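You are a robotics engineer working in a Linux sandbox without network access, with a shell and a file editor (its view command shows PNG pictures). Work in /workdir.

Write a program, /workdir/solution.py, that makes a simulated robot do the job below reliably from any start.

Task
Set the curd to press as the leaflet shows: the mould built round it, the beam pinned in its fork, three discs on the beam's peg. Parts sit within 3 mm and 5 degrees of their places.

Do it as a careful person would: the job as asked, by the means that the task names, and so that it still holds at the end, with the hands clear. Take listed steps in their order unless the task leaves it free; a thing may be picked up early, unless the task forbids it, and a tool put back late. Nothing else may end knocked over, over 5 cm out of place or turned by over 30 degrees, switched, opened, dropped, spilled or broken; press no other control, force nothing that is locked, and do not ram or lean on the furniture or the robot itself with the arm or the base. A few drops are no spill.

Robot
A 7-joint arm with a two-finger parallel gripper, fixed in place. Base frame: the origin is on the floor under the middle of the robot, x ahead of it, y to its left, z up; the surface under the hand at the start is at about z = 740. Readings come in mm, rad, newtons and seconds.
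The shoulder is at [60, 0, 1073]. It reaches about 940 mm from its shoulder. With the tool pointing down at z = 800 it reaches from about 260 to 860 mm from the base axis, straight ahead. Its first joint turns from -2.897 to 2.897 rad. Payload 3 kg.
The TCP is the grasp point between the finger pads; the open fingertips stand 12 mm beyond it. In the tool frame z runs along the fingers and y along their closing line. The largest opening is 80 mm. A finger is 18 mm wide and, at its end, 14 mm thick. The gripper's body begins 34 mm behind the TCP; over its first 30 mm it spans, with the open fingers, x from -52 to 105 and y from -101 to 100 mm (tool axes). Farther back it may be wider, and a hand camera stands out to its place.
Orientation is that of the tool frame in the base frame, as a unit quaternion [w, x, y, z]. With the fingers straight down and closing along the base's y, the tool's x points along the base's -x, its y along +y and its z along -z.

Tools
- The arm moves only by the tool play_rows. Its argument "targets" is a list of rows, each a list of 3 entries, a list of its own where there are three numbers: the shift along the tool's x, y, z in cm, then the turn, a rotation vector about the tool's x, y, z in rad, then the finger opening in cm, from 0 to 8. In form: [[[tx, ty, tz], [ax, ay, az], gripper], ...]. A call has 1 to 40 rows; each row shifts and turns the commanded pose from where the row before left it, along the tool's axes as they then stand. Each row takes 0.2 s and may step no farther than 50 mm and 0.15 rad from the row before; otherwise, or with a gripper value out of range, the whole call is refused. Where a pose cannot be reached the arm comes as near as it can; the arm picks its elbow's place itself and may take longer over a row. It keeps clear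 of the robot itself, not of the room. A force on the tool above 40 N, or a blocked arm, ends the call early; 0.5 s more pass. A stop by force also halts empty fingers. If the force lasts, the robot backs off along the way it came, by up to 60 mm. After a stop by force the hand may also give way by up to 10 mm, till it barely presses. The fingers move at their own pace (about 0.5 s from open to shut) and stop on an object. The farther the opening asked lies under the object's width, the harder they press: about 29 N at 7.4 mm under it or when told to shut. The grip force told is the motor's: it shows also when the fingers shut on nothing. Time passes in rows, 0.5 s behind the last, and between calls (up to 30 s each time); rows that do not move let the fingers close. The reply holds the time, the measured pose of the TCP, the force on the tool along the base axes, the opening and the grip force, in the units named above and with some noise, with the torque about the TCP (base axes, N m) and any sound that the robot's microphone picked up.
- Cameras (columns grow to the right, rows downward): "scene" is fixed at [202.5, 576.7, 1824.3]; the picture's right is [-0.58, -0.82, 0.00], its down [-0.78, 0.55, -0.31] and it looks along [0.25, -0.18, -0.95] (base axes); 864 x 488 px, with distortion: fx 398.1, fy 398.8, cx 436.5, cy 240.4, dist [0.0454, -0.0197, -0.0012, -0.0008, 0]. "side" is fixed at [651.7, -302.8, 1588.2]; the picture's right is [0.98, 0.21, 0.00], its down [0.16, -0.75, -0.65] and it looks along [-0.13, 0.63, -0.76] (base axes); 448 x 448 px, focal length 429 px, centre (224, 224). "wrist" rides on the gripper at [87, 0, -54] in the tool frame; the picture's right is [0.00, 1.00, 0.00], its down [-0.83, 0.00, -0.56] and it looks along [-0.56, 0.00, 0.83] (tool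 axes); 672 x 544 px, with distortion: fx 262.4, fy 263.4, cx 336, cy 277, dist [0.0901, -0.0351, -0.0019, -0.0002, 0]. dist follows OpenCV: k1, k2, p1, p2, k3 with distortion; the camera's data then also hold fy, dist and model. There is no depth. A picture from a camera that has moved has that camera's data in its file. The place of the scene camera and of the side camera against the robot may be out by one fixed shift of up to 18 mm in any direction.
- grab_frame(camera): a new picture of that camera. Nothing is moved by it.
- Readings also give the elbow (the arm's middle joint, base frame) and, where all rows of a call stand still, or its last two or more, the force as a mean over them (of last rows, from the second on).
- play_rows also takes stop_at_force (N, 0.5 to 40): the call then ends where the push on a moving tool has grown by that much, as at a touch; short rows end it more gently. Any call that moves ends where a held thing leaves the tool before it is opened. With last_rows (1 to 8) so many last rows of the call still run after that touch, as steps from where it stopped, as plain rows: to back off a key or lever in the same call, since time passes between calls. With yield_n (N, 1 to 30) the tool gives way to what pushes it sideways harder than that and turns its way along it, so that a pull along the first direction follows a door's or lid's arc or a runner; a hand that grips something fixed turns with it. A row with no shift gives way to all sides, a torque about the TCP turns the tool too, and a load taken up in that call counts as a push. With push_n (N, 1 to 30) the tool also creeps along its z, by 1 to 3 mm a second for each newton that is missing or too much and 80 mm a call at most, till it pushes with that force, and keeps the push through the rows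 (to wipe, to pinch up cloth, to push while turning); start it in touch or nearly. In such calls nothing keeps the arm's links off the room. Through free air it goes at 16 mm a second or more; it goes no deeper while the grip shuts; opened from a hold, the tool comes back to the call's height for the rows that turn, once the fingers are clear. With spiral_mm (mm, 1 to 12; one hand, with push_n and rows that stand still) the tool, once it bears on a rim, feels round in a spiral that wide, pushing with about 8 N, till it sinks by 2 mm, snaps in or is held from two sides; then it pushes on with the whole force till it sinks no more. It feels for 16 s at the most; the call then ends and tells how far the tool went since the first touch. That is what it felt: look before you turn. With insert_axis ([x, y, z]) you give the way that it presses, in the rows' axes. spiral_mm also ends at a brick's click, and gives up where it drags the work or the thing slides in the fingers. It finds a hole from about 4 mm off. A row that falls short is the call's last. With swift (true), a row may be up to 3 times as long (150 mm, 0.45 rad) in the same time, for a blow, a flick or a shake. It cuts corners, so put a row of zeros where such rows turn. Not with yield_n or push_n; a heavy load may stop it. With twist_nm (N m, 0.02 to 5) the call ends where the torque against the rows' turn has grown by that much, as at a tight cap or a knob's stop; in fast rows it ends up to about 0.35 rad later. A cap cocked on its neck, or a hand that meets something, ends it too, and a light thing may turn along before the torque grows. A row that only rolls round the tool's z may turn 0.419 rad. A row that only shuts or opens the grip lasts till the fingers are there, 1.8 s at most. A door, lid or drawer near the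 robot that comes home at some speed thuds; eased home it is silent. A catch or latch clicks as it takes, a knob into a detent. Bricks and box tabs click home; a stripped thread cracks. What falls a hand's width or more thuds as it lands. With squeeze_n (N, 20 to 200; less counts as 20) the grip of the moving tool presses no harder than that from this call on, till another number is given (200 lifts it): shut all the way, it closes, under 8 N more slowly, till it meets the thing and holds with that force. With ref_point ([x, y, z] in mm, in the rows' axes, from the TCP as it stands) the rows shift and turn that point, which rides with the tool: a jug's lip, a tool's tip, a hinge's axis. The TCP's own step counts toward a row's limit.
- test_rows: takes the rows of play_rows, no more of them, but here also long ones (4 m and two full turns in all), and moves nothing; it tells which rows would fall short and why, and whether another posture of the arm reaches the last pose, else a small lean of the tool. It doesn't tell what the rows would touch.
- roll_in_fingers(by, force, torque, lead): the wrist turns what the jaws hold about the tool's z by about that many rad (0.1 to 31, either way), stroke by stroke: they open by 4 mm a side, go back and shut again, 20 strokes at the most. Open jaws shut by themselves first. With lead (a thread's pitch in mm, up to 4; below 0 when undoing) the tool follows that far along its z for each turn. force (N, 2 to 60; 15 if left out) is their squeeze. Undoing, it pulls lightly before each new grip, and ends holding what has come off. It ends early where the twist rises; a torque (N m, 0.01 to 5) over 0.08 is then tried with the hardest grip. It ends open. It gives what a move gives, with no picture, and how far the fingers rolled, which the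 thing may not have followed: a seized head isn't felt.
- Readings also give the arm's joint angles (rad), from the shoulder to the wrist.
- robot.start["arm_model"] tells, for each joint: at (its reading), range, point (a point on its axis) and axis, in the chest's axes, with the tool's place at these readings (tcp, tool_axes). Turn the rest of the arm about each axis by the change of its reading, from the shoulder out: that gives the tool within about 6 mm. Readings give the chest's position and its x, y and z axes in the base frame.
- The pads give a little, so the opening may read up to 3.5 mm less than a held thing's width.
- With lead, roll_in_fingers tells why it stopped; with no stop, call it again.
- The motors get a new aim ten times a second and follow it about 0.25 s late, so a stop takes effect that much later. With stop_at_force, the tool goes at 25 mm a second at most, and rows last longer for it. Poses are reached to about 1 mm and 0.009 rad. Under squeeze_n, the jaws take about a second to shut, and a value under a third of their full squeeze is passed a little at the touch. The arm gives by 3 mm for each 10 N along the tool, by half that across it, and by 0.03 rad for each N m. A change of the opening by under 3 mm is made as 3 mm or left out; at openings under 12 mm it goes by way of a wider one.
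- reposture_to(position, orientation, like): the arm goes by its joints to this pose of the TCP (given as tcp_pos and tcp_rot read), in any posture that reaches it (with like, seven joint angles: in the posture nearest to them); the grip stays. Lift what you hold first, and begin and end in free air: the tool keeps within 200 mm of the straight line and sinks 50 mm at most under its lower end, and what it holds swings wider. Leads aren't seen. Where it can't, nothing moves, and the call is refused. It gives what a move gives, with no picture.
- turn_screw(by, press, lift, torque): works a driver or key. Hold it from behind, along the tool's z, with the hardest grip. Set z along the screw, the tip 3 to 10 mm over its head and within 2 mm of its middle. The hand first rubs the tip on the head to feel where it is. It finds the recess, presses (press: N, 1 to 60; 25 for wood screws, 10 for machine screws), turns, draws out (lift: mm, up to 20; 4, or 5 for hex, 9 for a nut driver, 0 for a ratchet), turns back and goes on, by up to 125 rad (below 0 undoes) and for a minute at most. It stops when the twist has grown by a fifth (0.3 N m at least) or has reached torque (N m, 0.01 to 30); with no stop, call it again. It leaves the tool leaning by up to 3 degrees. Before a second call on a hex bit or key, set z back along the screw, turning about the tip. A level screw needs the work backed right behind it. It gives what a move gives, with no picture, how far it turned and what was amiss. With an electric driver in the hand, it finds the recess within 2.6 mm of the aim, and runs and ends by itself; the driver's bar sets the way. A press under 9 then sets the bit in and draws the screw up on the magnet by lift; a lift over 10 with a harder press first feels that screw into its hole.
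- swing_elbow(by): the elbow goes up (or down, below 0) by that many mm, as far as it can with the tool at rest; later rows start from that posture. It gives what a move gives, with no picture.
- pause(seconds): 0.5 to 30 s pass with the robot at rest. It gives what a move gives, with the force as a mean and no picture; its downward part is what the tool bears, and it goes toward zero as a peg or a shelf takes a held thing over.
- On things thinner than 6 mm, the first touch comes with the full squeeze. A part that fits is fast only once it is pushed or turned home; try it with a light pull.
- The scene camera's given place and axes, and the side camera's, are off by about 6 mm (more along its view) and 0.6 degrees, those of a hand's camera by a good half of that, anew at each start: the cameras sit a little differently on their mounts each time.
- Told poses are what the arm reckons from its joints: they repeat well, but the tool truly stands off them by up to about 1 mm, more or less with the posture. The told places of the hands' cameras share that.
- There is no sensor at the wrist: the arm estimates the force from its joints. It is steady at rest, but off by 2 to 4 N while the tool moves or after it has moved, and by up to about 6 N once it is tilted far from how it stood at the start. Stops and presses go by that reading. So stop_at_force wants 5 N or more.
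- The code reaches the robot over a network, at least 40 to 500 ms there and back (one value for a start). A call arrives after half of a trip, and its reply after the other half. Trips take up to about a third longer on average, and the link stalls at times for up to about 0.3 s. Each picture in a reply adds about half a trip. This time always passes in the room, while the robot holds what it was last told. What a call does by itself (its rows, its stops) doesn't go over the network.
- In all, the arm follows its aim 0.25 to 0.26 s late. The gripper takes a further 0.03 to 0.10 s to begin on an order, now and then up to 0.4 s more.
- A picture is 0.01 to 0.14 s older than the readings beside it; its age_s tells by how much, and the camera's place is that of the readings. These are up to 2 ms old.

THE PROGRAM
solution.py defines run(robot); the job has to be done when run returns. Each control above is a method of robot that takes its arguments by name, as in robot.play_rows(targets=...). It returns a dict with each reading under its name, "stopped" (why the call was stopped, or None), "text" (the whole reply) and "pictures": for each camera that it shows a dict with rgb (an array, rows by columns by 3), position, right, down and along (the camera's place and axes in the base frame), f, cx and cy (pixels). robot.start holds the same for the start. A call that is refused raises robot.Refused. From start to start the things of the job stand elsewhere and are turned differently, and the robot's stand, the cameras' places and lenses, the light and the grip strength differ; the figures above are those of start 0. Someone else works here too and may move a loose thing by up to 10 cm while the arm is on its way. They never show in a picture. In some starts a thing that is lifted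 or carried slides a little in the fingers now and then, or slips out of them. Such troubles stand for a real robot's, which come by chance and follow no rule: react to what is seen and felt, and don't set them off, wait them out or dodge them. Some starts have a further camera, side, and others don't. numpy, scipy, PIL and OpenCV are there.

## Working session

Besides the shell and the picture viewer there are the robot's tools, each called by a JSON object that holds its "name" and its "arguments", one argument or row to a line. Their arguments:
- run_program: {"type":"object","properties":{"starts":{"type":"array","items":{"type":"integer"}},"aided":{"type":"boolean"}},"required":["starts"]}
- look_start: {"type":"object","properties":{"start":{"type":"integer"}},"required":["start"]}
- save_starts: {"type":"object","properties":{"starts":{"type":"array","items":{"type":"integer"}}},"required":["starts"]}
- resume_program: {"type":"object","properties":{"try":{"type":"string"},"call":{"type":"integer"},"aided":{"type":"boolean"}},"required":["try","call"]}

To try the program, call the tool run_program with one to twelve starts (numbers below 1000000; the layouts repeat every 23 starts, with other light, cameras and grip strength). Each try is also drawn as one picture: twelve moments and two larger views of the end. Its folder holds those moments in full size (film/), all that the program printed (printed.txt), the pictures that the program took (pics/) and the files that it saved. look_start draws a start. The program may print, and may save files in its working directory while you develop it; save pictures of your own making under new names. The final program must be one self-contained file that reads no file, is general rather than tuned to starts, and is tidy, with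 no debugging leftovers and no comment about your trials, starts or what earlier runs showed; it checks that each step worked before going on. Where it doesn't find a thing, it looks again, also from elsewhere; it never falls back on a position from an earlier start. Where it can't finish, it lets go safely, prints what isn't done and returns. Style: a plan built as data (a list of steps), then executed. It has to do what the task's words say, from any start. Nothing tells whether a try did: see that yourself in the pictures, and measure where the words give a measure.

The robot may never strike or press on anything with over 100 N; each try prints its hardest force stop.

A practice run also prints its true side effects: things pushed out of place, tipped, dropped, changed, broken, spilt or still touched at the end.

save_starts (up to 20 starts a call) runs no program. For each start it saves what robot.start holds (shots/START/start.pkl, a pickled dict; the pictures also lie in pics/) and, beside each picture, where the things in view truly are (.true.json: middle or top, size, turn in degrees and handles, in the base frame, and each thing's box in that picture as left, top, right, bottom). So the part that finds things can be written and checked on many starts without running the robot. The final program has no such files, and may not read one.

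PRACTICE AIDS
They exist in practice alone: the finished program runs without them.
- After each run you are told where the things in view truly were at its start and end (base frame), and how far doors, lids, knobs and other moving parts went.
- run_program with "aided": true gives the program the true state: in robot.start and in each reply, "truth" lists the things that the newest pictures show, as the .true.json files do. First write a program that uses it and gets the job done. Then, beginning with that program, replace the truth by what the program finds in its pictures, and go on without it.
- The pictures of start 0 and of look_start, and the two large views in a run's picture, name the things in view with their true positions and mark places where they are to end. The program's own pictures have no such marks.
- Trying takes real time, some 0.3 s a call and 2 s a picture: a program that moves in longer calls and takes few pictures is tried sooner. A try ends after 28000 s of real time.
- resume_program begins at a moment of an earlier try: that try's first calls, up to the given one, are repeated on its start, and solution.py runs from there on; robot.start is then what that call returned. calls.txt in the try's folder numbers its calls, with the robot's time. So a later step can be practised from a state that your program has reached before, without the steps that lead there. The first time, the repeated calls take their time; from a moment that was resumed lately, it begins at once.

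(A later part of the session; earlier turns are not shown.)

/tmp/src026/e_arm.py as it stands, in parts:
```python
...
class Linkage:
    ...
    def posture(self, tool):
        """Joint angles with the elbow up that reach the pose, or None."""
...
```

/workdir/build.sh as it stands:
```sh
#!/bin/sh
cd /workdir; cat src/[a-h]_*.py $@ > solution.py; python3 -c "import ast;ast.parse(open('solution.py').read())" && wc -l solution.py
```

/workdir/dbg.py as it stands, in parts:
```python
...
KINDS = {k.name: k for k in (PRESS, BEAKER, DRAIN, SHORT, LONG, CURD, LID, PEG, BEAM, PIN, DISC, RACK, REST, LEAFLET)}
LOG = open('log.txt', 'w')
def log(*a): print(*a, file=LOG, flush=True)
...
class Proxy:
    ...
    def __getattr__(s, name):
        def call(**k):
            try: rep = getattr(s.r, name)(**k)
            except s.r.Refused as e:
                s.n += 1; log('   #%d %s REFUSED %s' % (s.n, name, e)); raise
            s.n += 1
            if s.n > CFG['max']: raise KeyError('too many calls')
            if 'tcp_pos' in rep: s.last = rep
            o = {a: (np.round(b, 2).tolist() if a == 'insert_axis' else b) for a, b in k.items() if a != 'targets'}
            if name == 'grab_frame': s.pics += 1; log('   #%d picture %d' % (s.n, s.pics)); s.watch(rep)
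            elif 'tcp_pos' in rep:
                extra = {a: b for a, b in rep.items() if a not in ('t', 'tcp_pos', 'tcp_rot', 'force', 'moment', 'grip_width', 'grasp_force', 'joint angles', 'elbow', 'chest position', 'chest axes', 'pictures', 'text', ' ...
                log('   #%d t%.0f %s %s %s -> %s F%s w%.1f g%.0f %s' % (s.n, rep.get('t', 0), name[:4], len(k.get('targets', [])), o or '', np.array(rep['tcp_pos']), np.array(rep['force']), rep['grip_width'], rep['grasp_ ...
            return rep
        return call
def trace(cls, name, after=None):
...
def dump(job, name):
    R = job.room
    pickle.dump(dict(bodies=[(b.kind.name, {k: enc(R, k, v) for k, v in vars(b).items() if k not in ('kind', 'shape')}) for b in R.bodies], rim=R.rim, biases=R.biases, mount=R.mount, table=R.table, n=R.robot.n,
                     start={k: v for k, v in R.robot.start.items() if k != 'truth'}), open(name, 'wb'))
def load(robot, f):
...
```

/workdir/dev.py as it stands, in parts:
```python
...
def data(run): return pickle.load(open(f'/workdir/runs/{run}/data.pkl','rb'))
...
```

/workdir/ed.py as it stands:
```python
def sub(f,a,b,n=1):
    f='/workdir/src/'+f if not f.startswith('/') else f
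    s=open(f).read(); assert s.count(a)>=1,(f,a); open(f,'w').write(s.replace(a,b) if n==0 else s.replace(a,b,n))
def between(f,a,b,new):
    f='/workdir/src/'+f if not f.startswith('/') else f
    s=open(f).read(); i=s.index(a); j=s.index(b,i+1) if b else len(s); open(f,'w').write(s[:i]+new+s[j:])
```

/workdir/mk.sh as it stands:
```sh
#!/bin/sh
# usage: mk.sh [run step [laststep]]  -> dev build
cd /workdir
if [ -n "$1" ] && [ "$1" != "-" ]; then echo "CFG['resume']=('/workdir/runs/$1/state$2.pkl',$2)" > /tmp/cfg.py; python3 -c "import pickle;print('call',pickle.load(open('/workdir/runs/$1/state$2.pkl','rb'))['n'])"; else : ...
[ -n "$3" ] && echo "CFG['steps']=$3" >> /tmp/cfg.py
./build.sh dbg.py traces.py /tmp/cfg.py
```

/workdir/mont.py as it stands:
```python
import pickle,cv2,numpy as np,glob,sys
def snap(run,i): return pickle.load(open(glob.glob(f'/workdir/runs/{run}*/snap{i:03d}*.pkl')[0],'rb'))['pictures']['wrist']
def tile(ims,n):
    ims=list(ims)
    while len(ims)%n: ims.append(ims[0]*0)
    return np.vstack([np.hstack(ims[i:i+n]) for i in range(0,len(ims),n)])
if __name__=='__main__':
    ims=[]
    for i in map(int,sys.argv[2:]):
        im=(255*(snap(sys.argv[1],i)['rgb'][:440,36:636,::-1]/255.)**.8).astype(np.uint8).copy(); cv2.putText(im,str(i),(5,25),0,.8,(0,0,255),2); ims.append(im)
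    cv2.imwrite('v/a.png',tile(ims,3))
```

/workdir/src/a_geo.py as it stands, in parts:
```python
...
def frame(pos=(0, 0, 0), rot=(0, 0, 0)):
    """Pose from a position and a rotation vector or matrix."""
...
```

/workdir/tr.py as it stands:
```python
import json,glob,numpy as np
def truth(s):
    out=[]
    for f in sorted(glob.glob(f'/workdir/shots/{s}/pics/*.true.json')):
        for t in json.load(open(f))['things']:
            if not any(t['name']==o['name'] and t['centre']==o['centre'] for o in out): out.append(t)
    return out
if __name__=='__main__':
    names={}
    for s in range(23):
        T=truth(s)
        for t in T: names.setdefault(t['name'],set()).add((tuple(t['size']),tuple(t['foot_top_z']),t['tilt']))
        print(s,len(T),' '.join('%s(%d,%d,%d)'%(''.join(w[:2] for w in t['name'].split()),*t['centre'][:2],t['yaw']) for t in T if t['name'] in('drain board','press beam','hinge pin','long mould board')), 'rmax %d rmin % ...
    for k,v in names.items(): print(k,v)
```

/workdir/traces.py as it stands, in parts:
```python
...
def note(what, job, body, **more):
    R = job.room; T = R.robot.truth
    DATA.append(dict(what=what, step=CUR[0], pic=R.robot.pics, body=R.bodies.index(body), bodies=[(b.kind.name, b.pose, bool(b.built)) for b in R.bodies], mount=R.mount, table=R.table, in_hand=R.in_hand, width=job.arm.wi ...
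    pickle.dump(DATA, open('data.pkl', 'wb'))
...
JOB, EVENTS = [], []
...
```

```bash
cd /workdir; cat src/d_find.py
```

```text
# ---------------------------------------------------------------- finding things

CELL = 2.5
ANYHOW = (8, 8, 8, 0.2, 0.2, 0.2)
OVERTURN = frame(2 * CURD.shape.centre, np.pi * X)


class Search:
    """Looks for things in a set of views, inside a rectangle (x0, y0, x1, y1) of the table."""

    def __init__(self, views, area, known):
        self.views, self.known = views, []
        self.grid = np.stack(np.meshgrid(np.arange(area[0], area[2], CELL), np.arange(area[1], area[3], CELL)), -1)
        self.covers = [view.cover([]) for view in views]
        for body in known:
            self.add(body)

    def add(self, body):
        """Take a thing as known, so that its pixels count for nothing else."""
        self.known.append(body)
        self.covers = [np.maximum(cover, view.cover([body])) for view, cover in zip(self.views, self.covers)]

    def plan_view(self, colour, heights, level=TABLE_Z):
        """Map of the columns that show the colour at all of the heights, but not on a known thing above `level`."""
        total, count = np.zeros(self.grid.shape[:2], np.float32), np.full(self.grid.shape[:2], 0.05, np.float32)
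        coarse = np.float32(self.grid[::4, ::4])
        place = np.float32(np.stack(np.meshgrid(*[np.arange(n) / 4 for n in self.grid.shape[1::-1]]), -1))
        for view, cover in zip(self.views, self.covers):
            fit, free, bare = 1.0, 1.0, np.float32(cover < level + 3)
            for z in heights:
                pixels = np.float32(view.project(np.dstack([coarse, np.full(coarse.shape[:2], z)])))
                pixels = cv2.remap(pixels, place, None, cv2.INTER_LINEAR, borderMode=cv2.BORDER_REPLICATE)
                fit = np.minimum(fit, cv2.remap(view.colour(colour), pixels, None, cv2.INTER_LINEAR))
                free = np.minimum(free, cv2.remap(bare, pixels, None, cv2.INTER_LINEAR))
            total += fit * free
            count += free
        return total / count

    def peaks(self, plan, weigh, radius, turns, number):
        """Best (score, x, y, yaw) of a template on the map; `weigh` gives it for points in its own frame."""
        half = int(radius / CELL) + 1
        cells = np.stack(np.meshgrid(*[np.arange(-half, half + 1) * CELL] * 2), -1)
        scores = np.array([cv2.filter2D(plan, -1, np.float32(weigh(cells @ flat(0, 0, 0, yaw)[:2, :2])),
                                        borderType=cv2.BORDER_CONSTANT) for yaw in turns])
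        best, found = scores.max(0), []
        for _ in range(number):
            row, col = np.unravel_index(best.argmax(), best.shape)
            if best[row, col] < 0.25:
                break
            around = np.s_[max(row - 3, 0):row + 4, max(col - 3, 0):col + 4]
            local = scores[(slice(None),) + around].reshape(len(turns), -1)
            found.append([(top, *self.grid[around].reshape(-1, 2)[cell], yaw)
                          for top, cell, yaw in zip(local.max(1), local.argmax(1), turns)
                          if top > best[row, col] - 0.06])
            best[np.linalg.norm(self.grid - self.grid[row, col], axis=2) < 0.6 * radius] = 0
        return found

    def guesses(self, kind, lie, level, number):
        """For each likely place, the poses in which the kind, lying as `lie` on `level`, fits the colours."""
        corners = apply(lie, kind.patch.points)
        middle = (corners.min(0) + corners.max(0))[:2] / 2
        radius = np.linalg.norm(corners[:, :2] - middle, axis=1).max() + 14
        steps = np.arange(-radius, radius, 1.5)
        cells = np.stack(np.meshgrid(steps, steps), -1).reshape(-1, 2) + middle
        heights = np.linspace(corners[:, 2].min() + 1, corners[:, 2].max() - 1, 24 if radius > 100 else 10)
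        slices = np.array([kind.patch.depth(apply(inv(lie), np.c_[cells, np.full(len(cells), z)]), solid=True) < 0
                           for z in heights])
        wide = slices.sum(1) > 0.6 * slices.sum(1).max()
        print_ = np.uint8(slices[wide].any(0)).reshape(len(steps), -1)
        away = cv2.distanceTransform(1 - print_, cv2.DIST_L2, 3) * 1.5

        def weigh(P):
            gap = cv2.remap(away, np.float32((P + radius) / 1.5), None, cv2.INTER_LINEAR, borderValue=99)
            inner, halo = gap < 0.5, (gap > 3) & (gap < 11)
            return inner / inner.sum() - 0.8 * halo / halo.sum()

        upright = abs(lie[2, 2]) > 0.99
        span = 2 * np.pi / (kind.symmetry if upright else 1)
        turns = [0.0] if kind.round and upright else np.linspace(0, span, int(span / min(8 / radius, 0.2)), False)
        plan = self.plan_view(kind.colour, level + heights[wide][[0, -1]], level)
        return [[flat(x, y, level, yaw) @ shifted(lie, (*-middle, 0)) for _, x, y, yaw in place]
                for place in self.peaks(plan, weigh, radius, turns, number)]

    def best_views(self, shape, pose):
        """The views that show the most of a thing, and from near. It takes more of them to cover both ends of the beam."""
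        P = apply(pose, shape.points[::len(shape.points) // 40 + 1])
        worth = [view.sees(P, self.known).mean() / np.linalg.norm(view.eye - P.mean(0)) for view in self.views]
        return [self.views[i] for i in np.argsort(worth)[::-1][:7 if shape is BEAM.shape else 3]]

    def confirm(self, kind, poses, spread=ON_TABLE, contents=()):
        """Refine the most promising of the poses: (score from 0 to 1, pose). `contents` lie in the thing."""
        members = [(kind, UPRIGHT), *contents]
        shape = Group([(member.shape, T) for member, T in members], UPRIGHT) if contents else kind.shape
        views = self.best_views(kind.shape, poses[0])
        if len(poses) > 4:
            poses = sorted(poses, key=lambda T: -support(shape, T, views[:2], self.known, 2.5)[0])[:4]
        found = []
        for pose in poses:
            pose = refine(shape, pose, views, self.known, spread)
            around = self.known + [(shape, pose)] * bool(contents)
            found.append((np.mean([evidence(member, pose @ T, views, around) for member, T in members]), pose))
        return max(found, key=lambda pair: pair[0])

    def candidates(self, kind, lies=(UPRIGHT,), level=TABLE_Z, number=3, contents=()):
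        """All (score, pose) worth a look, the best first."""
        places = [poses for lie in lies for poses in self.guesses(kind, lie, level, number)]
        if contents:
            places = [poses + [T @ HALF_TURN for T in poses] for poses in places]
        return sorted((self.confirm(kind, poses, contents=contents) for poses in places), key=lambda pair: -pair[0])

    def polish(self, kind, pose):
        return best_fit(kind, beside(pose, 6), self.best_views(kind.shape, pose), self.known)

    def levels(self):
        """The heights of the table and of the known surfaces that fill the most of the search area."""
        points = np.c_[self.grid[::2, ::2].reshape(-1, 2), np.full(self.grid[::2, ::2, 0].size, TABLE_Z)]
        eye, tops = points.mean(0) + 5000 * UP, np.full(len(points), TABLE_Z)
        for shape, T in self.known:
            length = shape.hit(apply(inv(T), eye), (points - eye) @ T[:3, :3])
            tops = np.maximum(tops, eye[2] - 5000 * length)
        heights, counts = np.unique(tops[tops > TABLE_Z + 4].round(), return_counts=True)
        return [TABLE_Z, *heights[counts > 40][np.argsort(-counts[counts > 40])[:4]]]

    def fallen(self, kind, point):
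        """(score, pose) of a part that may have come to lie anyhow round a point, also on other things."""
        poses = [pose for level in self.levels() for _, pose in self.candidates(kind, LIES[kind], level, 2)]
        if point is not None:
            poses += askew(kind.shape, *stray_edges(self.views, kind.colour, self.known, point, 90 + kind.shape.radius))

        def rated(pose):
            inside = -min(lowest(kind.shape, pose) - TABLE_Z, *(gap(kind.shape, pose, *body, 0) for body in self.known))
            doubt = 0.1 * max(inside - 1.5, 0) + overlap(kind, pose, self.known)
            return evidence(kind, pose, self.views, self.known) - doubt, pose

        fits = [rated(pose) for pose in poses]
        loose = [rated(refine(kind.shape, pose, self.views, self.known, ANYHOW)) for pose in poses]
        for _, pose in sorted(loose, key=lambda fit: -fit[0])[:3]:
            loose += [rated(refine(kind.shape, pose @ frame(step), self.views, self.known, ANYHOW, (5, 4, 3, 3, 2, 2)))
                      for step in np.vstack([np.eye(3), -np.eye(3)]) * 5]
        fits += [(score - 0.04, pose) for score, pose in loose]
        score, pose = max(fits, key=lambda fit: fit[0], default=(0, UPRIGHT))
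        return score, max(pose, pose @ OVERTURN, key=self.creases) if kind is CURD else pose

    def creases(self, pose):
        """How uneven the shading is where the curd has its knot; the outline does not tell top from bottom."""
        P = apply(pose, [(x, y, CURD_H) for x in range(-12, 13, 2) for y in range(-10, 11, 2)])
        shades = [view.sample(view.project(P)).sum(1) for view in self.views
                  if unit(view.eye - P[0]) @ pose[:3, 2] > 0.4 and view.sees(P, self.known).all()]
        return max((shade.std() / shade.mean() for shade in shades), default=0)

    def table_rim(self):
        """The outline of the table top."""
        bare = cv2.erode(np.uint8(self.plan_view("table", [TABLE_Z]) > 0.7), np.ones((3, 3), np.uint8))
        _, labels, stats, _ = cv2.connectedComponentsWithStats(bare)
        largest = labels == 1 + stats[1:, cv2.CC_STAT_AREA].argmax()
        return cv2.convexHull(np.float32(self.grid[largest]))[:, 0]

    def leaflet(self):
        """The leaflet by its lower edge: table before a straight line and at its ends, but none behind it."""
        def weigh(P):
            x, y = np.abs(P[..., 0]), P[..., 1]
            inner, front = (x < 205) & (y > 4) & (y < 22), (x < 205) & (y < -6) & (y > -24)
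            ends = (x > 220) & (x < 250) & (y > 0) & (y < 22)
            return 0.4 * front / front.sum() + 0.6 * ends / ends.sum() - inner / inner.sum()

        plan = self.plan_view("table", [TABLE_Z + 3])
        places = self.peaks(plan, weigh, 252, np.linspace(0, 2 * np.pi, 120, False), 3)
        found = [self.confirm(LEAFLET, [flat(x, y, TABLE_Z, yaw) @ LEAFLET_LEAN for _, x, y, yaw in place],
                              (30, 30, 3, 0.02, 0.02, 0.3)) for place in places]
        return sorted(found, key=lambda pair: -pair[0])


def evidence(kind, pose, views, others):
    """From 0 to 1: how well edges and colour in the views agree with the thing lying at this pose."""
    edges, count = support(kind.shape, pose, views, others, {CURD: 2.0, LEAFLET: 2.5}.get(kind, 1.0))
    return edges * colour_share(kind, pose, views, others)[0] * min(count / 20, 1)


def overlap(kind, pose, others):
    """The share of a thing's volume that would lie inside the others."""
    P = apply(pose, kind.core)
    return np.mean(np.min([shape.depth(apply(inv(T), P)) for shape, T in others], 0) < 0)


def beside(pose, step):
    """The pose, and the poses round it in its own plane."""
    steps = ((0, 0), (1, 0), (-1, 0), (0, 1), (0, -1), (1, 1), (-1, 1), (1, -1), (-1, -1))
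    return [pose @ flat(dx * step, dy * step, 0) for dx, dy in steps]


def best_fit(kind, starts, views, others, spread=ON_TABLE, axes=None, prior=None):
    """(evidence, pose) of the best fit from the starting poses, which are tried until one is plainly right."""
    best = (-1.0, starts[0])
    for start in starts:
        fit = refine(kind.shape, start, views, others, spread, axes=axes, prior=prior)
        score = evidence(kind, fit, views, others)
        if score > best[0] + 0.02:
            best = (score, fit)
        if best[0] > 0.85:
            break
    return best


def edge_planes(view):
    """For each pixel, how far off the nearest edge is, and the normal of the plane through that edge and the eye."""
    image = cv2.GaussianBlur(np.log(view.rgb + 40), (0, 0), 0.7)
    dx, dy = (cv2.Sobel(image, -1, *order) * 500 for order in ((1, 0), (0, 1)))
    edges = cv2.Canny(np.int16(dx), np.int16(dy), 50, 110, L2gradient=True) > 0
    xx, xy, yy = (cv2.GaussianBlur((a * b).sum(2), (0, 0), 1.2)[edges] for a, b in ((dx, dx), (dx, dy), (dy, dy)))
    angle, pixels = np.arctan2(2 * xy, xx - yy) / 2, np.argwhere(edges)[:, ::-1]
    normals = unit(np.cross(view.rays(pixels), view.rays(pixels + np.c_[-np.sin(angle), np.cos(angle)])))
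    off, nearest = cv2.distanceTransformWithLabels(np.uint8(~edges), cv2.DIST_L2, 5, labelType=cv2.DIST_LABEL_PIXEL)
    return off, normals[nearest - 1]


def stray_edges(views, colour, known, centre, reach):
    """Points and directions of a colour's edges in space that several views agree on and nothing known explains."""
    planes, found = [edge_planes(view) for view in views], []
    tops = [apply(T, shape.bounds)[:, 2].max() for shape, T in known if shape.depth(apply(inv(T), [centre]))[0] < 60]
    heights = np.arange(TABLE_Z - 3, max(tops + [TABLE_Z + 20]) + 70, 1.5)
    for view, (off, _) in zip(views, planes):
        wanted = cv2.dilate(np.uint8(view.colour(colour) > 0.5), np.ones((5, 5), np.uint8))
        for shape, T in known:
            P, tangents = visible_edges(view, shape, T, known)[:2]
            ends = view.project(apply(T, P[:, None] + np.array([[-2], [2]]) * tangents[:, None]))
            cv2.polylines(wanted, list(np.int32(ends + 0.5)), False, 0, 2)
        rays = view.rays(np.argwhere((off == 0) & (wanted > 0))[::2, ::-1])
        P = view.eye + rays[:, None] * ((heights - view.eye[2]) / np.minimum(rays[:, 2:], -0.1))[..., None]
        P = P[(np.linalg.norm((P - centre)[..., :2], axis=2) < reach).any(1)]
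        votes, spread = np.zeros(P.shape[:2]), np.zeros(P.shape + (3,), np.float32)
        for other, (off, normals) in zip(views, planes):
            pixels = other.project(P)
            weight = np.clip(1.4 - other.sample(pixels, off), 0, 1) * other.inside(pixels)
            hit = weight > 0
            normal = normals[tuple(np.int32(pixels[hit] + 0.5).T[::-1])]
            votes += weight
            spread[hit] += weight[hit, None, None] * normal[:, None] * normal[..., None]
        likely = votes > 2.2
        votes[likely] -= 60 * np.linalg.eigvalsh(spread[likely])[:, 0]
        best = np.arange(len(P)), np.where(likely, votes, 0).argmax(1)
        values, vectors = np.linalg.eigh(spread[best])
        found.append(np.c_[P[best], vectors[..., 0]][(votes[best] > 2.2) & (values[:, 1] > 0.06)])
    found = np.vstack(found)
    found = found[np.unique(np.int32(found[:, :3] / 2.5), axis=0, return_index=True)[1]]
    clear = np.min([found[:, 2] - TABLE_Z] + [shape.depth(apply(inv(T), found[:, :3])) for shape, T in known], 0)
    found = found[(clear > 2) & (np.linalg.norm((found[:, :3] - centre)[:, :2], axis=1) < reach)]
    return found[:, :3], found[:, 3:]


def snap(shape, pose, points, directions):
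    """Pull a shape's edges onto edges in space: (number of points that then lie on them, pose)."""
    tree = cKDTree(shape.points)
    for reach in (10, 8, 6, 5, 4, 3, 3, 2.5):
        local, along = apply(inv(pose), points), directions @ pose[:3, :3]
        apart, index = tree.query(local, 12)
        apart += 100 * (np.abs((shape.tangents[index] * along[:, None]).sum(2)) < 0.93)
        close = apart.min(1) < reach
        index = index[np.arange(len(index)), apart.argmin(1)][close]
        P, tangents = shape.points[index], shape.tangents[index]
        across = np.eye(3) - tangents[:, None] * tangents[..., None]
        J = np.concatenate([across, np.cross((P - shape.centre)[:, None], across)], 2).reshape(-1, 6)
        miss = (across @ (local[close] - P)[..., None]).ravel()
        step = np.linalg.solve(J.T @ J + np.diag([0.3] * 3 + [100] * 3), J.T @ miss)
        pose = pose @ frame(shape.centre + step[:3], step[3:]) @ frame(-shape.centre)
    return len(set(index)), pose


def askew(shape, points, directions, number=12):
    """Poses, turned any way, in which a shape's edges run along the most of the edges in space."""
    P, tangents, peaks = shape.points[shape.convex], shape.tangents[shape.convex], []
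    P, tangents = P[::len(P) // 150 + 1], tangents[::len(P) // 150 + 1]
    for R in Rotation.random(5000, random_state=0).as_matrix() if len(points) > 10 else ():
        seen, own = np.nonzero(np.abs(directions @ R @ tangents.T) > 0.96)
        if len(seen):
            places = points[seen] - (P[own] - shape.centre) @ R.T
            _, first, count = np.unique(np.int32(places / 7) @ (1, 1000, 1000000), return_index=True, return_counts=True)
            peaks.append((count.max(), frame(places[first[count.argmax()]] - R @ shape.centre, R)))
    fits = [snap(shape, pose, points, directions) for _, pose in sorted(peaks, key=lambda peak: -peak[0])[:150]]
    poses = []
    for _, pose in sorted(fits, key=lambda fit: -fit[0]):
        if all(np.abs(apply(pose, shape.bounds) - apply(T, shape.bounds)).max() > 3 for T in poses):
            poses.append(pose)
    return poses[:number]
```

```bash
cd /workdir; sed -n 415,515p runs/027_start70/log.txt | cut -c1-230; ls runs/027_start70; tail -5 runs/027_start70/calls.txt | cut -c1-300
```

```text
   #270 t726 play 14 {'stop_at_force': 6.0} -> [ -2.7 528.4 803.2] F[ 2.3 -1.3  0.8] w65.9 g35 stopped in row 13: F 
  feel False part [-579.9 -186.3 44.3 yaw 105.3 tilt 89.9]
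   #271 t728 play 4 {'stop_at_force': 6.0} -> [ -2.7 528.5 803.2] F[ 2.3 -1.2  0.4] w65.9 g35 stopped in row 4: F 
  feel False part [-579.9 -186.3 44.3 yaw 105.3 tilt 89.9]
 >let_go
   #272 t729 play 3  -> [ -2.7 528.5 803.2] F[ 2.5 -1.2  0.4] w77.1 g0 
   #273 t732 play 10  -> [ -3.  528.4 862.7] F[ 1.2  0.5 -2.1] w77.1 g0 
   #274 t733 play 3  -> [ -3.  528.4 862.7] F[ 1.4  0.4 -2.1] w80.0 g0 
 direct cost 1.2 grip [32.    0.   55.89] lean 65 open 18.0
 >take short board 
   #275 t738 play 22  -> [ 20.1 542.9 914.7] F[ 0.5 -0.4 -2.4] w80.0 g0 
   #276 t740 play 3  -> [ 20.1 542.9 914.6] F[ 0.6 -0.3 -2.4] w17.9 g0 
   #277 t741 play 2  -> [ 18.9 542.4 913.6] F[ 0.8 -0.6 -1.2] w17.9 g0 
   #278 picture 89
    TRUTH short mould board [8.0, 523.0, 785.0] -120.0 90
 >measure short board 
 <measure [-8.7 493.8 784.9 yaw -119.5 tilt 89.9] ev 0.91
   #279 t743 play 4  -> [ 18.2 542.1 853.8] F[ 0.4  0.4 -1. ] w17.9 g0 
   #280 picture 90
 >measure short board 
 <measure [-8.7 493.8 784.9 yaw -119.5 tilt 89.9] ev 0.94
   #281 t744 play 2  -> [ 18.6 542.1 848.1] F[ 1.1 -0.6 -0.7] w17.9 g0 
   #282 t747 play 11 {'stop_at_force': 7.0} -> [ 18.7 542.5 816.9] F[ 0.  -0.6  1.4] w17.9 g0 
   #283 t749 play 3 {'squeeze_n': 200} -> [ 18.7 542.5 817. ] F[ 0.1 -0.4  1.9] w8.0 g35 
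   #284 t750 play 6  -> [ 18.8 542.3 836.9] F[-0.8 -0.9 -1.8] w8.0 g34 
 >set_down   
   #285 t753 play 9  -> [ 18.8 542.6 911.7] F[ 1.1 -1.3 -1.5] w8.0 g35 
   #286 picture 91
 check_hand True 1.13 still 1.13 change (0.1 -0.1 -0.0 | 0.0 -0.1 -0.0) skew@tool (0.0 0.0 0.0 | 0.0 0.0 0.0)
   #287 t760 play 32  -> [474.8 225.1 920.6] F[-1.  -0.7 -1.9] w8.0 g35 
   #288 t762 swin 0 {'by': 200} -> [475.  224.8 920.7] F[-0.6 -1.4 -0.1] w8.0 g34 {'out of reach, approached as far as the arm can': 'row 1'}
   #289 picture 92
    TRUTH short mould board [499.0, 249.0, 901.0] -135.0 5
 check_hand True 1.19 still 1.19 change (-0.0 -0.0 -0.1 | -0.0 -0.0 -0.0) skew@tool (0.0 0.0 0.0 | 0.0 0.0 0.0)
   #290 t764 play 5  -> [474.8 225.9 885.3] F[ 1.1  0.2 -2.5] w8.0 g35 
   #291 picture 93
    TRUTH short mould board [499.0, 250.0, 866.0] -135.0 5
 check_hand True 1.17 still 1.17 change (-0.0 -0.0 -0.1 | 0.0 -0.0 -0.0) skew@tool (0.1 -0.1 -0.2 | 0.1 0.1 0.1)
   #292 t766 play 2  -> [475.1 225.4 879.6] F[ 0.5  0.5 -0.7] w8.0 g35 
   #293 t770 play 19 {'stop_at_force': 6.0} -> [475.  225.6 861.9] F[ 0.2 -1.8 -3.1] w8.0 g35 
  feel True part [-48.1 2.3 68.9 yaw -90.1 tilt 5.2]
   #294 t772 play 5 {'stop_at_force': 6.0} -> [472.7 222.6 861.7] F[ 2.2  1.8 -2.9] w8.0 g35 
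  feel True part [-47.7 -1.2 68.8 yaw -90.1 tilt 5.4]
   #295 t774 play 9 {'stop_at_force': 6.0} -> [476.  225.5 861. ] F[-0.3 -0.3 -1.7] w8.0 g35 
  feel True part [-47.6 -2.1 64.8 yaw -90.0 tilt 0.3]
   #296 t776 play 7 {'stop_at_force': 6.0} -> [475.8 225.6 858.2] F[ 0.4  0.4 -0.9] w8.0 g35 stopped in row 5: F 
  feel True part [-47.8 -2.2 62.0 yaw -90.0 tilt 0.3]
 >let_go
   #297 t778 play 3  -> [475.9 225.6 858.2] F[ 0.3  0.4 -0.9] w18.9 g0 
   #298 t781 play 12  -> [475.9 226.  932.7] F[-0.8 -1.4 -0.6] w18.9 g0 
   #299 t783 play 3  -> [475.9 226.  932.6] F[-0.8 -1.3 -0.6] w79.7 g0 
 >inspect  short board
   #300 picture 94
    TRUTH short mould board [499.0, 249.0, 835.0] -135.0 0
   #301 t788 play 19  -> [512.2 222.5 935.2] F[ 0.2 -0.3 -0.2] w79.7 g0 
   #302 t788 swin 0 {'by': 200} -> [512.2 222.5 935.2] F[ 0.  -0.4 -0.3] w79.7 g0 {'out of reach, approached as far as the arm can': 'row 1'}
   #303 picture 95
   #304 t793 play 18  -> [474.  235.1 935.8] F[-0.7 -1.2  0.5] w79.7 g0 
   #305 picture 96
  judge short board False True ev 0.76 miss (-0.1 -0.7 0.6 | -0.1 -0.1 0.1) views 3
 <inspect built True
STEP 3 short board into the outer groove after call 305
 direct none
 >detour short board 
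 <detour short board cost 3.7 grip [-5.   12.21 33.1 ] lean -21 open 76.2 [366.7 508.9 785.0 yaw 30.0 tilt 90.0]
 >take short board 
   #306 t803 play 34  -> [352.8 475.5 835.7] F[-1.2 -1.  -1.2] w79.7 g0 
   #307 t804 swin 0 {'by': 200} -> [352.6 475.5 835.8] F[-1.1 -1.  -1.3] w79.7 g0 {'out of reach, approached as far as the arm can': 'row 1'}
   #308 t805 play 3  -> [352.6 475.5 835.9] F[-1.1 -1.1 -1.4] w76.8 g0 
   #309 t806 play 2  -> [353.2 475.8 836.2] F[-1.6  0.6 -1.6] w76.8 g0 
   #310 picture 97
 >measure short board 
 <measure [367.1 506.1 744.1 yaw -17.2 tilt 90.0] ev 0.87
   #311 t808 play 4  -> [354.8 478.  809. ] F[ 0.1 -0.8 -1.7] w76.8 g0 stopped in row 3: the arm was blocked (hand on something outside); cp is now the measured one
 TROUBLE the arm stopped on its way (stopped in row 3: the arm was blocked (hand on something outside); the commanded pose is now the measured one)
 >recover
   #312 t809 play 3  -> [354.9 478.1 809. ] F[ 0.1 -0.9 -1.9] w76.8 g0 {'hardest press of base, trunk or arm so far': '34 N', 'stops so far': 1}
   #313 t811 play 8  -> [354.2 477.4 853.5] F[-2.  -1.5 -1.1] w76.8 g0 {'hardest press of base, trunk or arm so far': '34 N', 'stops so far': 1}
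   #314 t813 play 3  -> [354.2 477.4 853.5] F[-2.1 -1.6 -1.2] w79.7 g0 {'hardest press of base, trunk or arm so far': '34 N', 'stops so far': 1}
 >find short board  
   #315 t815 play 23  -> [362.8 482.6 961.1] F[-0.4  0.2  1.6] w79.7 g0 {'out of reach, approached as far as the arm can': 'row 9 (row 9: joint 1 at its end (1 is at the shoulder); short by 4.0 mm and 0.07 rad)', 'hardest press of
   #316 t816 swin 0 {'by': 200} -> [363.1 482.6 961.5] F[ 1.  -1.4 -1.2] w79.7 g0 {'out of reach, approached as far as the arm can': 'row 1', 'hardest press of base, trunk or arm so far': '34 N', 'stops so far': 1}
   #317 t817 play 11  -> [362.8 482.7 961.6] F[ 0.6 -2.1  0.2] w79.7 g0 {'out of reach, approached as far as the arm can': 'row 1 (row 1: joint 1 at its end (1 is at the shoulder); short by 5.0 mm and 0.087 rad)', 'hardest press o
   #318 t818 play 11  -> [364.1 482.7 961.6] F[-0.4 -1.2  0.2] w79.7 g0 {'out of reach, approached as far as the arm can': 'row 1 (row 1: joint 1 at its end (1 is at the shoulder); short by 4.0 mm and 0.087 rad)', 'hardest press o
   #319 t819 play 11  -> [365.3 482.6 961.6] F[-0.5 -0.8  1.1] w79.7 g0 {'out of reach, approached as far as the arm can': 'row 1 (row 1: joint 1 at its end (1 is at the shoulder); short by 5.0 mm and 0.087 rad)', 'hardest press o
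   #320 t820 play 11  -> [366.2 482.6 961.6] F[-0.9 -1.2  0. ] w79.7 g0 {'out of reach, approached as far as the arm can': 'row 1 (row 1: joint 1 at its end (1 is at the shoulder); short by 4.0 mm and 0.087 rad)', 'hardest press o
 TROUBLE the arm does not reach its aim
 >recover
   #321 t821 play 3  -> [366.2 482.6 961.6] F[-0.8 -1.2 -0.1] w79.7 g0 {'hardest press of base, trunk or arm so far': '34 N', 'stops so far': 1}
   #322 t823 play 6  -> [366.4 482.2 991.1] F[-0.6 -2.4 -2.3] w79.7 g0 {'hardest press of base, trunk or arm so far': '34 N', 'stops so far': 1}
   #323 t824 play 3  -> [366.3 482.3 991.1] F[-0.6 -2.3 -2.2] w79.7 g0 {'hardest press of base, trunk or arm so far': '34 N', 'stops so far': 1}
 >find short board  
   #324 t825 play 17  -> [369.1 483.3 992.2] F[-0.6 -0.4 -2. ] w79.7 g0 {'out of reach, approached as far as the arm can': 'row 3 (row 3: joint 1 at its end (1 is at the shoulder); short by 2.0 mm and 0.052 rad)', 'hardest press o
   #325 t826 swin 0 {'by': 200} -> [369.2 483.3 991.9] F[-1.4 -0.6 -1.9] w79.7 g0 {'out of reach, approached as far as the arm can': 'row 1', 'hardest press of base, trunk or arm so far': '34 N', 'stops so far': 1}
   #326 t827 play 11  -> [370.7 483.7 991.9] F[-0.4 -1.8 -0.6] w79.7 g0 {'out of reach, approached as far as the arm can': 'row 1 (row 1: joint 1 at its end (1 is at the shoulder); short by 5.0 mm and 0.07 rad)', 'hardest press of
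   #327 t828 play 11  -> [372.3 483.5 990.9] F[-0.3 -1.6  0.3] w79.7 g0 {'out of reach, approached as far as the arm can': 'row 1 (row 1: joint 1 at its end (1 is at the shoulder); short by 5.0 mm and 0.07 rad)', 'hardest press of
   #328 t829 play 10  -> [373.5 483.9 990.9] F[-1.2 -1.2 -0.3] w79.7 g0 {'out of reach, approached as far as the arm can': 'row 1 (row 1: joint 1 at its end (1 is at the shoulder); short by 5.0 mm and 0.087 rad)', 'hardest press o
   #329 t830 play 10  -> [374.3 484.2 989.9] F[-1.6 -1.4 -1.1] w79.7 g0 {'out of reach, approached as far as the arm can': 'row 1 (row 1: joint 1 at its end (1 is at the shoulder); short by 5.0 mm and 0.087 rad)', 'hardest press o
 TROUBLE the arm does not reach its aim
 >recover
   #330 t831 play 3  -> [374.3 484.1 989.9] F[-1.8 -1.5 -1.2] w79.7 g0 {'hardest press of base, trunk or arm so far': '34 N', 'stops so far': 1}
calls.txt
data.pkl
film
film.png
log.txt
pics
printed.txt
solution.py
state-1.pkl
state0.pkl
state1.pkl
state14.pkl
state2.pkl
state3.pkl
391 901.2 s play_rows
392 902.1 s play_rows
393 903.4 s play_rows
394 905.2 s play_rows
395 906.5 s play_rows
```

```bash
cd /workdir; sed -n '287,290p;302,316p' runs/027_start70/calls.txt | cut -c1-300; cat dev.py | head -60; ls runs/027_start70/pics | head; ls runs/027_start70/film
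```

```text
287 760.4 s play_rows
288 762.5 s swing_elbow
289 762.7 s grab_frame
290 764.5 s play_rows
302 788.4 s swing_elbow
303 788.6 s grab_frame
304 793.0 s play_rows
305 793.1 s grab_frame
306 803.0 s play_rows
307 804.0 s swing_elbow
308 805.2 s play_rows
309 806.3 s play_rows
310 806.4 s grab_frame
311 807.8 s play_rows
312 809.1 s play_rows
313 811.3 s play_rows
314 812.6 s play_rows
315 815.1 s play_rows
316 816.1 s swing_elbow
import sys,pickle,glob,json,time,os
for f in sorted(glob.glob('/workdir/src/[a-h]_*.py')): exec(compile(open(f).read(),f,'exec'))
from mont import tile
from tr import truth
rad,deg=np.radians,np.degrees
np.set_printoptions(suppress=True,linewidth=170)
def survey_views(s): return [View(pickle.load(open(f,'rb'))['pictures']['wrist'],80) for f in sorted(glob.glob(f'/workdir/runs/011_start{s}/snap*.pkl'))]
KN={'whey beaker':(BEAKER,0,0),'drain board':(DRAIN,0,11.4),'short mould board':(SHORT,0,0),'long mould board':(LONG,0,0),'curd bundle':(CURD,0,0),'pressing board':(LID,0,0),'pressing peg':(PEG,0,0),'press beam':(BEAM,0,0),'hinge pin':(PIN,0,-14),'iron disc':(DISC,0,0)}
def true_bodies(T):
    B=[]
    for t in T:
        if t['name'] in KN:
            k,dx,dy=KN[t['name']]; B.append(Body(k,flat(*t['centre'][:2],762 if k is PIN else t['foot_top_z'][0],rad(t['yaw']))@flat(dx,dy,0)))
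    bs=[b for b in B if b.kind in(SHORT,LONG)]; B.append(Body(RACK,flat(*np.mean([b.pose[:2,3] for b in bs],0),740,yaw_of(bs[0].pose))))
    B.append(Body(REST,[b for b in B if b.kind is PIN][0].pose@inv(CRADLE)))
    return B
def draw(v,bodies,k=2,only=None,gamma=.75):
    im=cv2.resize((255*(v.rgb[:,:,::-1]/255)**gamma).astype(np.uint8),None,fx=k,fy=k,interpolation=cv2.INTER_CUBIC)
    for sh,T in (bodies if only is None else only):
        P,t,l=sh.edges(apply(inv(T),v.eye))[:3]; P=apply(T,P); ok=v.sees(P,bodies)
        for u in v.project(P[ok]): cv2.circle(im,tuple(np.round(((u+.5)*k-.5)*16).astype(int)),12,(0,255,0),-1,cv2.LINE_AA,4)
    return im
KINDS={k.name:k for k in (PRESS,BEAKER,DRAIN,SHORT,LONG,CURD,LID,PEG,BEAM,PIN,DISC,RACK,REST,LEAFLET)}
def world(s):
    W,M=pickle.load(open(f'/workdir/v/world{s}.pkl','rb')); return [Body(KINDS[n],T) for n,T in W],M
def pic(f):
    d=json.load(open(f[:-4]+'.json')); d=d.get('camera',d) if isinstance(d.get('camera'),dict) else d
    d['rgb']=cv2.imread(f)[:,:,::-1]; return d
def wrist_files(run): return sorted(glob.glob(f'/workdir/runs/{run}/pics/*wrist.png'),key=lambda f:int(os.path.basename(f).split('_')[0]))
def run_views(run,M=None,width=80):
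    V=[View(pic(f),width,M) for f in wrist_files(run)[1:]]
    tab=table_colour(V[:10])
    for v in V: v.table=tab
    return V
def state(run,i):
    d=pickle.load(open(f'/workdir/runs/{run}/state{i}.pkl','rb')); B=[]
    for n,v in d['bodies']:
        b=Body(KINDS[n],v['pose']); vars(b).update(v); B.append(b)
    return B,d['mount'],d['table']
def rview(run,n,M,tab,width=80):
    return View(pic(wrist_files(run)[n]),width,M,tab,bias_of(run) if run>='023' else (0,0,0))
import functools,re
@functools.cache
def bias_of(run):
    F=wrist_files(run); W=[]; last=None
    for l in open(f'/workdir/runs/{run}/log.txt'):
        m=re.search(r'-> \[([^\]]*)\] F',l)
        if m: last=np.array(m.group(1).split(),float)
        m=re.search(r'picture (\d+)',l)
        if m and last is not None and len(W)<60: W.append((told_pose(json.load(open(F[int(m.group(1))][:-4]+'.json')))@inv(CAMERA))[:3,3]-last)
    return np.median(W,0)
def anchored(v,B,without=()):
    press=B[0].pose; parts=[b for b in B if b.built and b not in without]
    seen=refine(Group(parts,press),press,[v],[b for b in B if b not in parts],ANCHOR,(4,3,2,2)); v.correct(press@inv(seen)); return v
def crop(im,v,P,half,k):
    c=((v.project(np.asarray(P,float))+.5)*k).astype(int); im=cv2.copyMakeBorder(im,half,half,half,half,cv2.BORDER_CONSTANT); return im[c[1]:c[1]+2*half,c[0]:c[0]+2*half]
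def data(run): return pickle.load(open(f'/workdir/runs/{run}/data.pkl','rb'))
def scene_of(run,d):
    B=[Body(KINDS[n],T,built) for n,T,built in d['bodies']]; v=rview(run,d['pic'],d['mount'],d['table'],d['width'])
    if 'skew' in d: v.correct(d['skew'])
000_scene.json
000_scene.png
000_side.json
000_side.png
000_wrist.json
000_wrist.png
004_wrist.json
004_wrist.png
006_wrist.json
006_wrist.png
00_0s.png
01_26s.png
02_57s.png
03_119s.png
04_178s.png
05_228s.png
06_271s.png
07_379s.png
08_485s.png
09_652s.png
10_772s.png
11_907s.png
```

View /workdir/runs/027_start70/film.png

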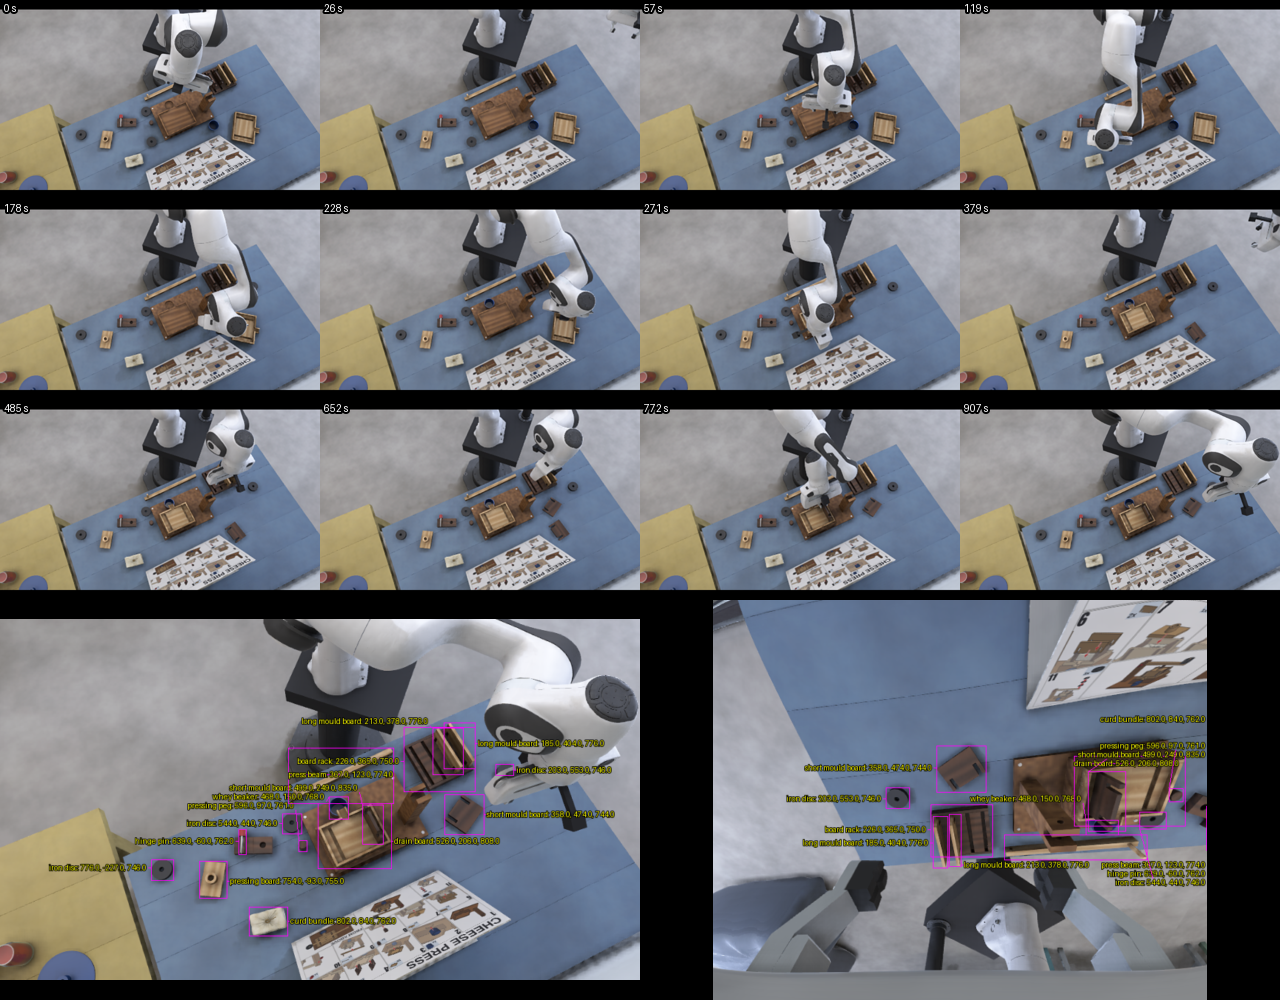

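```bash
cd /workdir; cat runs/027_start70/pics/004_wrist.json | head -c 600; echo; cat t_plan.py; cat > /tmp/q.py <<'E'
from t_plan import *
d=pickle.load(open('/workdir/runs/027_start70/state3.pkl','rb'))
print(d['start']['arm_model']['range']); print(d['start'].keys())
E
./py /tmp/q.py
```

```text
{"position": [572.4, -94.5, 1140.5], "right": [0.181, 0.9835, 0.001], "down": [0.9396, -0.1732, 0.2952], "along": [0.2905, -0.0526, -0.9554], "f": 262.4, "cx": 336.0, "cy": 277.0, "fy": 263.4, "dist": [0.0901, -0.0351, -0.0019, -0.0002, 0], "model": "radial", "age_s": 0.036}
from dev import *
class FakeRobot:
    def __init__(s,i): s.start=pickle.load(open(f'/workdir/shots/{i}/start.pkl','rb'))
def job_for(s):
    J=Job(FakeRobot(s)); R=J.room; R.bodies,M=world(s); R.bodies[0].built=True
    for b in R.bodies:
        if b.kind is not LEAFLET: b.pose=flat(*b.pose[:2,3],{SHORT:746,LONG:746,PIN:762}.get(b.kind,740),yaw_of(b.pose))
        if b.kind in(SHORT,LONG,PIN): b.holder=[h for h in R.bodies if h.kind is (REST if b.kind is PIN else RACK)][0]
        if b.kind is PEG and s==16: b.pose=flat(574,333,740,rad(-138))@shifted(LIES[PEG][1],(-21,0,0))
    V=run_views(('011' if s<12 else '013')+f'_start{s}',M); R.rim=R.search(V).table_rim()
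    return J
def desc(m): return 'inf' if m.grip is None else '%.1f(l%d r%d %s)'%(m.cost,round(deg(np.arcsin(m.pick[2,0]))),round(deg(np.linalg.norm(offset(m.pick,m.source@m.grip.pose)[3:]))),m.grip.pose[:3,3].round().astype(int))
if __name__=='__main__':
  for s in map(int,sys.argv[1:]):
    J=job_for(s); R=J.room; out=[]; t0=time.time()
    for b,c in J.in_the_way():
        m=J.detour(b); out.append('%s %.1f -> %s to %s'%(b.kind.name,c,desc(m),m.grip and apply(inv(R.bodies[0].pose),m.goal[:3,3])[:2].round()))
    print(s,'%.0fs'%(time.time()-t0),cv2.minAreaRect(R.rim)[1],' | '.join(out),flush=True)
[[-2.86234, 2.86234], [-1.72788, 1.72788], [-2.86234, 2.86234], [0.10472, 3.03687], [-2.86234, 2.86234], [-0.57596, 3.12414], [-3.64774, 2.07694]]
dict_keys(['stopped', 'text', 't', 'tcp_pos', 'tcp_rot', 'force', 'moment', 'grip_width', 'grasp_force', 'joint angles', 'elbow', 'chest position', 'chest axes', 'pictures', 'arm_model'])
```

```bash
cd /workdir; cat > /tmp/e.py <<'E'
from ed import *
sub('/workdir/dbg.py',"""            return rep
        return call""","""                q = np.array(rep['joint angles']); QS.append((s.n, name, q, rep['tcp_pos'], rep['tcp_rot'], rep['elbow']))
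                if JOB:
                    A = JOB[0].arm; w, x, y, z = rep['tcp_rot']; p = A.linkage.posture(frame(rep['tcp_pos'], Rotation.from_quat([x, y, z, w]).as_matrix()))
                    if p is None or np.abs(p - q).max() > 0.3 or name != 'play_rows': log('   # Q', q, 'planned', p)
            return rep
        return call""")
sub('/workdir/dbg.py',"LOG = open('log.txt', 'w')","LOG = open('log.txt', 'w'); QS = []")
sub('/workdir/dbg.py',"""    R = job.room
    pickle.dump(dict(bodies""","""    R = job.room; pickle.dump(QS, open('qs.pkl', 'wb'))
    pickle.dump(dict(bodies""")
E
PYTHONPATH=. python3 /tmp/e.py; cat traces.py | tail -12; cat > /tmp/q.py <<'E'
from dev import *
D=data('027_start70'); d=[x for x in D if x['pic']==91][0]
S=pickle.load(open('runs/027_start70/state3.pkl','rb'))
T=d['bodies'][d['body']][1]; print(T)
T=T.copy(); T[:3,3]=(-8.7,493.8,784.9)
for n,v in S['bodies']:
    print(n,v['built'],v['pose'][:3,3].round())
    if n=='short board' and v['built']: v['built']=None; v['pose']=T; v['parked']=True
S['n']=274; os.makedirs('runs/x70',exist_ok=True); pickle.dump(S,open('runs/x70/state2.pkl','wb'))
E
./py /tmp/q.py
```

```text
            job = Job(Proxy(robot, robot.start)); JOB.append(job); reason = job.insist(job.room.survey); first = -1
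            log('SURVEY', [(b.kind.name[:5]) for b in job.room.bodies], 'lost', [l[0].name for l in job.room.lost])
        if first < 0: dump(job, 'state-1.pkl'); job.insist(job.make_way)
        for i, step in enumerate(PLAN):
            if i < first or (CFG['steps'] and i >= CFG['steps']): continue
            CUR[0] = i; dump(job, 'state%d.pkl' % i); log('STEP', i, step.text, 'after call', job.room.robot.n)
            reason = job.insist(job.advance, PLAN[:i + 1])
            if reason: break
        dump(job, 'state14.pkl')
        print('STOPPED %d %s' % (i, reason) if reason else 'DONE', EVENTS[:12]); log('STOPPED' if reason else 'DONE', reason, EVENTS)
    except Exception:
        log(traceback.format_exc()); print('FAILED step', i, EVENTS[:6], traceback.format_exc()[-160:]); log('FAILED', i, EVENTS)
[[ -0.00008549   0.86797632   0.49660558  -9.19273508]
 [ -0.00298662  -0.49660359   0.86797232 493.87029342]
 [  0.99999554  -0.00140897   0.00263477 879.39689487]
 [  0.           0.           0.           1.        ]]
press True [534. 216. 740.]
leaflet None [680. 301. 744.]
beam None [367. 123. 740.]
board rack None [226. 362. 741.]
long board None [212. 376. 747.]
long board None [185. 402. 747.]
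pin rest None [637. -28. 740.]
hinge pin None [627. -65. 762.]
pressing board None [754. -93. 740.]
curd None [801.  84. 740.]
disc None [ 776. -228.  740.]
disc None [544.  44. 740.]
disc None [203. 553. 740.]
pressing peg None [596.  96. 740.]
beaker ('step', 0) [468. 150. 746.]
drain board ('step', 1) [534. 215. 796.]
short board None [368. 506. 744.]
short board ('step', 2) [500. 250. 802.]
```

```bash
cd /workdir; ./mk.sh x70 2 && echo "CFG['max']=312" >> solution.py && tail -3 solution.py
```

```text
call 274
2261 solution.py
        log(traceback.format_exc()); print('FAILED step', i, EVENTS[:6], traceback.format_exc()[-160:]); log('FAILED', i, EVENTS)
CFG['resume']=('/workdir/runs/x70/state2.pkl',2)
CFG['max']=312
```

{"name": "resume_program", "arguments": {
  "try": "027_start70",
  "call": 274,
  "aided": true
}}

```text
start 70: the program ran to its end; ended at 813 s after 39 calls; force stops 0; side effects: none; picture: runs/028_start70/film.png
truly, at the start (base frame, mm): whey beaker middle [499.0, 403.0, 762.0], turned 168.0 degrees; drain board middle [449.0, 570.0, 752.0], turned -172.0 degrees; short mould board middle [267.0, 323.0, 779.0], turned 45.0 degrees; short mould board middle [240.0, 349.0, 779.0], turned 45.0 degrees; curd bundle middle [802.0, 84.0, 762.0], turned 125.0 degrees; long mould board middle [213.0, 376.0, 776.0], turned 45.0 degrees; long mould board middle [185.0, 403.0, 776.0], turned 45.0 degrees; pressing board middle [754.0, -93.0, 755.0], turned -165.0 degrees; pressing peg middle [596.0, 97.0, 761.0], turned -127.0 degrees; press beam middle [367.0, 123.0, 774.0], turned -43.0 degrees; hinge pin middle [639.0, -60.0, 762.0], turned -68.0 degrees; iron disc middle [544.0, 44.0, 746.0], turned -44.0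 degrees; iron disc middle [684.0, 131.0, 746.0], turned 98.0 degrees; iron disc middle [776.0, -227.0, 746.0], turned 105.0 degrees; leaflet middle [747.0, 371.0, 873.0], turned -44.0 degrees
truly, at the end (base frame, mm): whey beaker middle [468.0, 150.0, 768.0], turned -163.0 degrees; drain board middle [526.0, 207.0, 808.0], turned -45.0 degrees; short mould board middle [358.0, 474.0, 744.0], turned 163.0 degrees; short mould board middle [499.0, 249.0, 835.0], turned -135.0 degrees; curd bundle middle [802.0, 84.0, 762.0], turned 125.0 degrees; long mould board middle [213.0, 378.0, 776.0], turned 46.0 degrees; long mould board middle [185.0, 404.0, 776.0], turned 46.0 degrees; pressing board middle [754.0, -93.0, 755.0], turned -165.0 degrees; pressing peg middle [596.0, 97.0, 761.0], turned -127.0 degrees; press beam middle [367.0, 123.0, 774.0], turned -43.0 degrees; hinge pin middle [639.0, -60.0, 762.0], turned -68.0 degrees; iron disc middle [544.0, 44.0, 746.0], turned -44.0 degrees; iron disc middle [203.0, 553.0, 746.0], turned 158.0 degrees; iron disc middle [776.0, -227.0, 746.0], turned 105.0 degrees; board rack middle [226.0, 365.0, 750.0], turned 46.0 degrees; leaflet middle [747.0, 371.0, 873.0], turned -44.0 degrees
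FAILED step 3 ['3:the arm stopped on its way (stopped in r'] ne 2151, in call
    if s.n > CFG['max']: raise KeyError('too many calls')
                         ^^^^^^^^^^^^^^^^^^^^^^^^^^^^^^^^
KeyError: 'too many calls'
```

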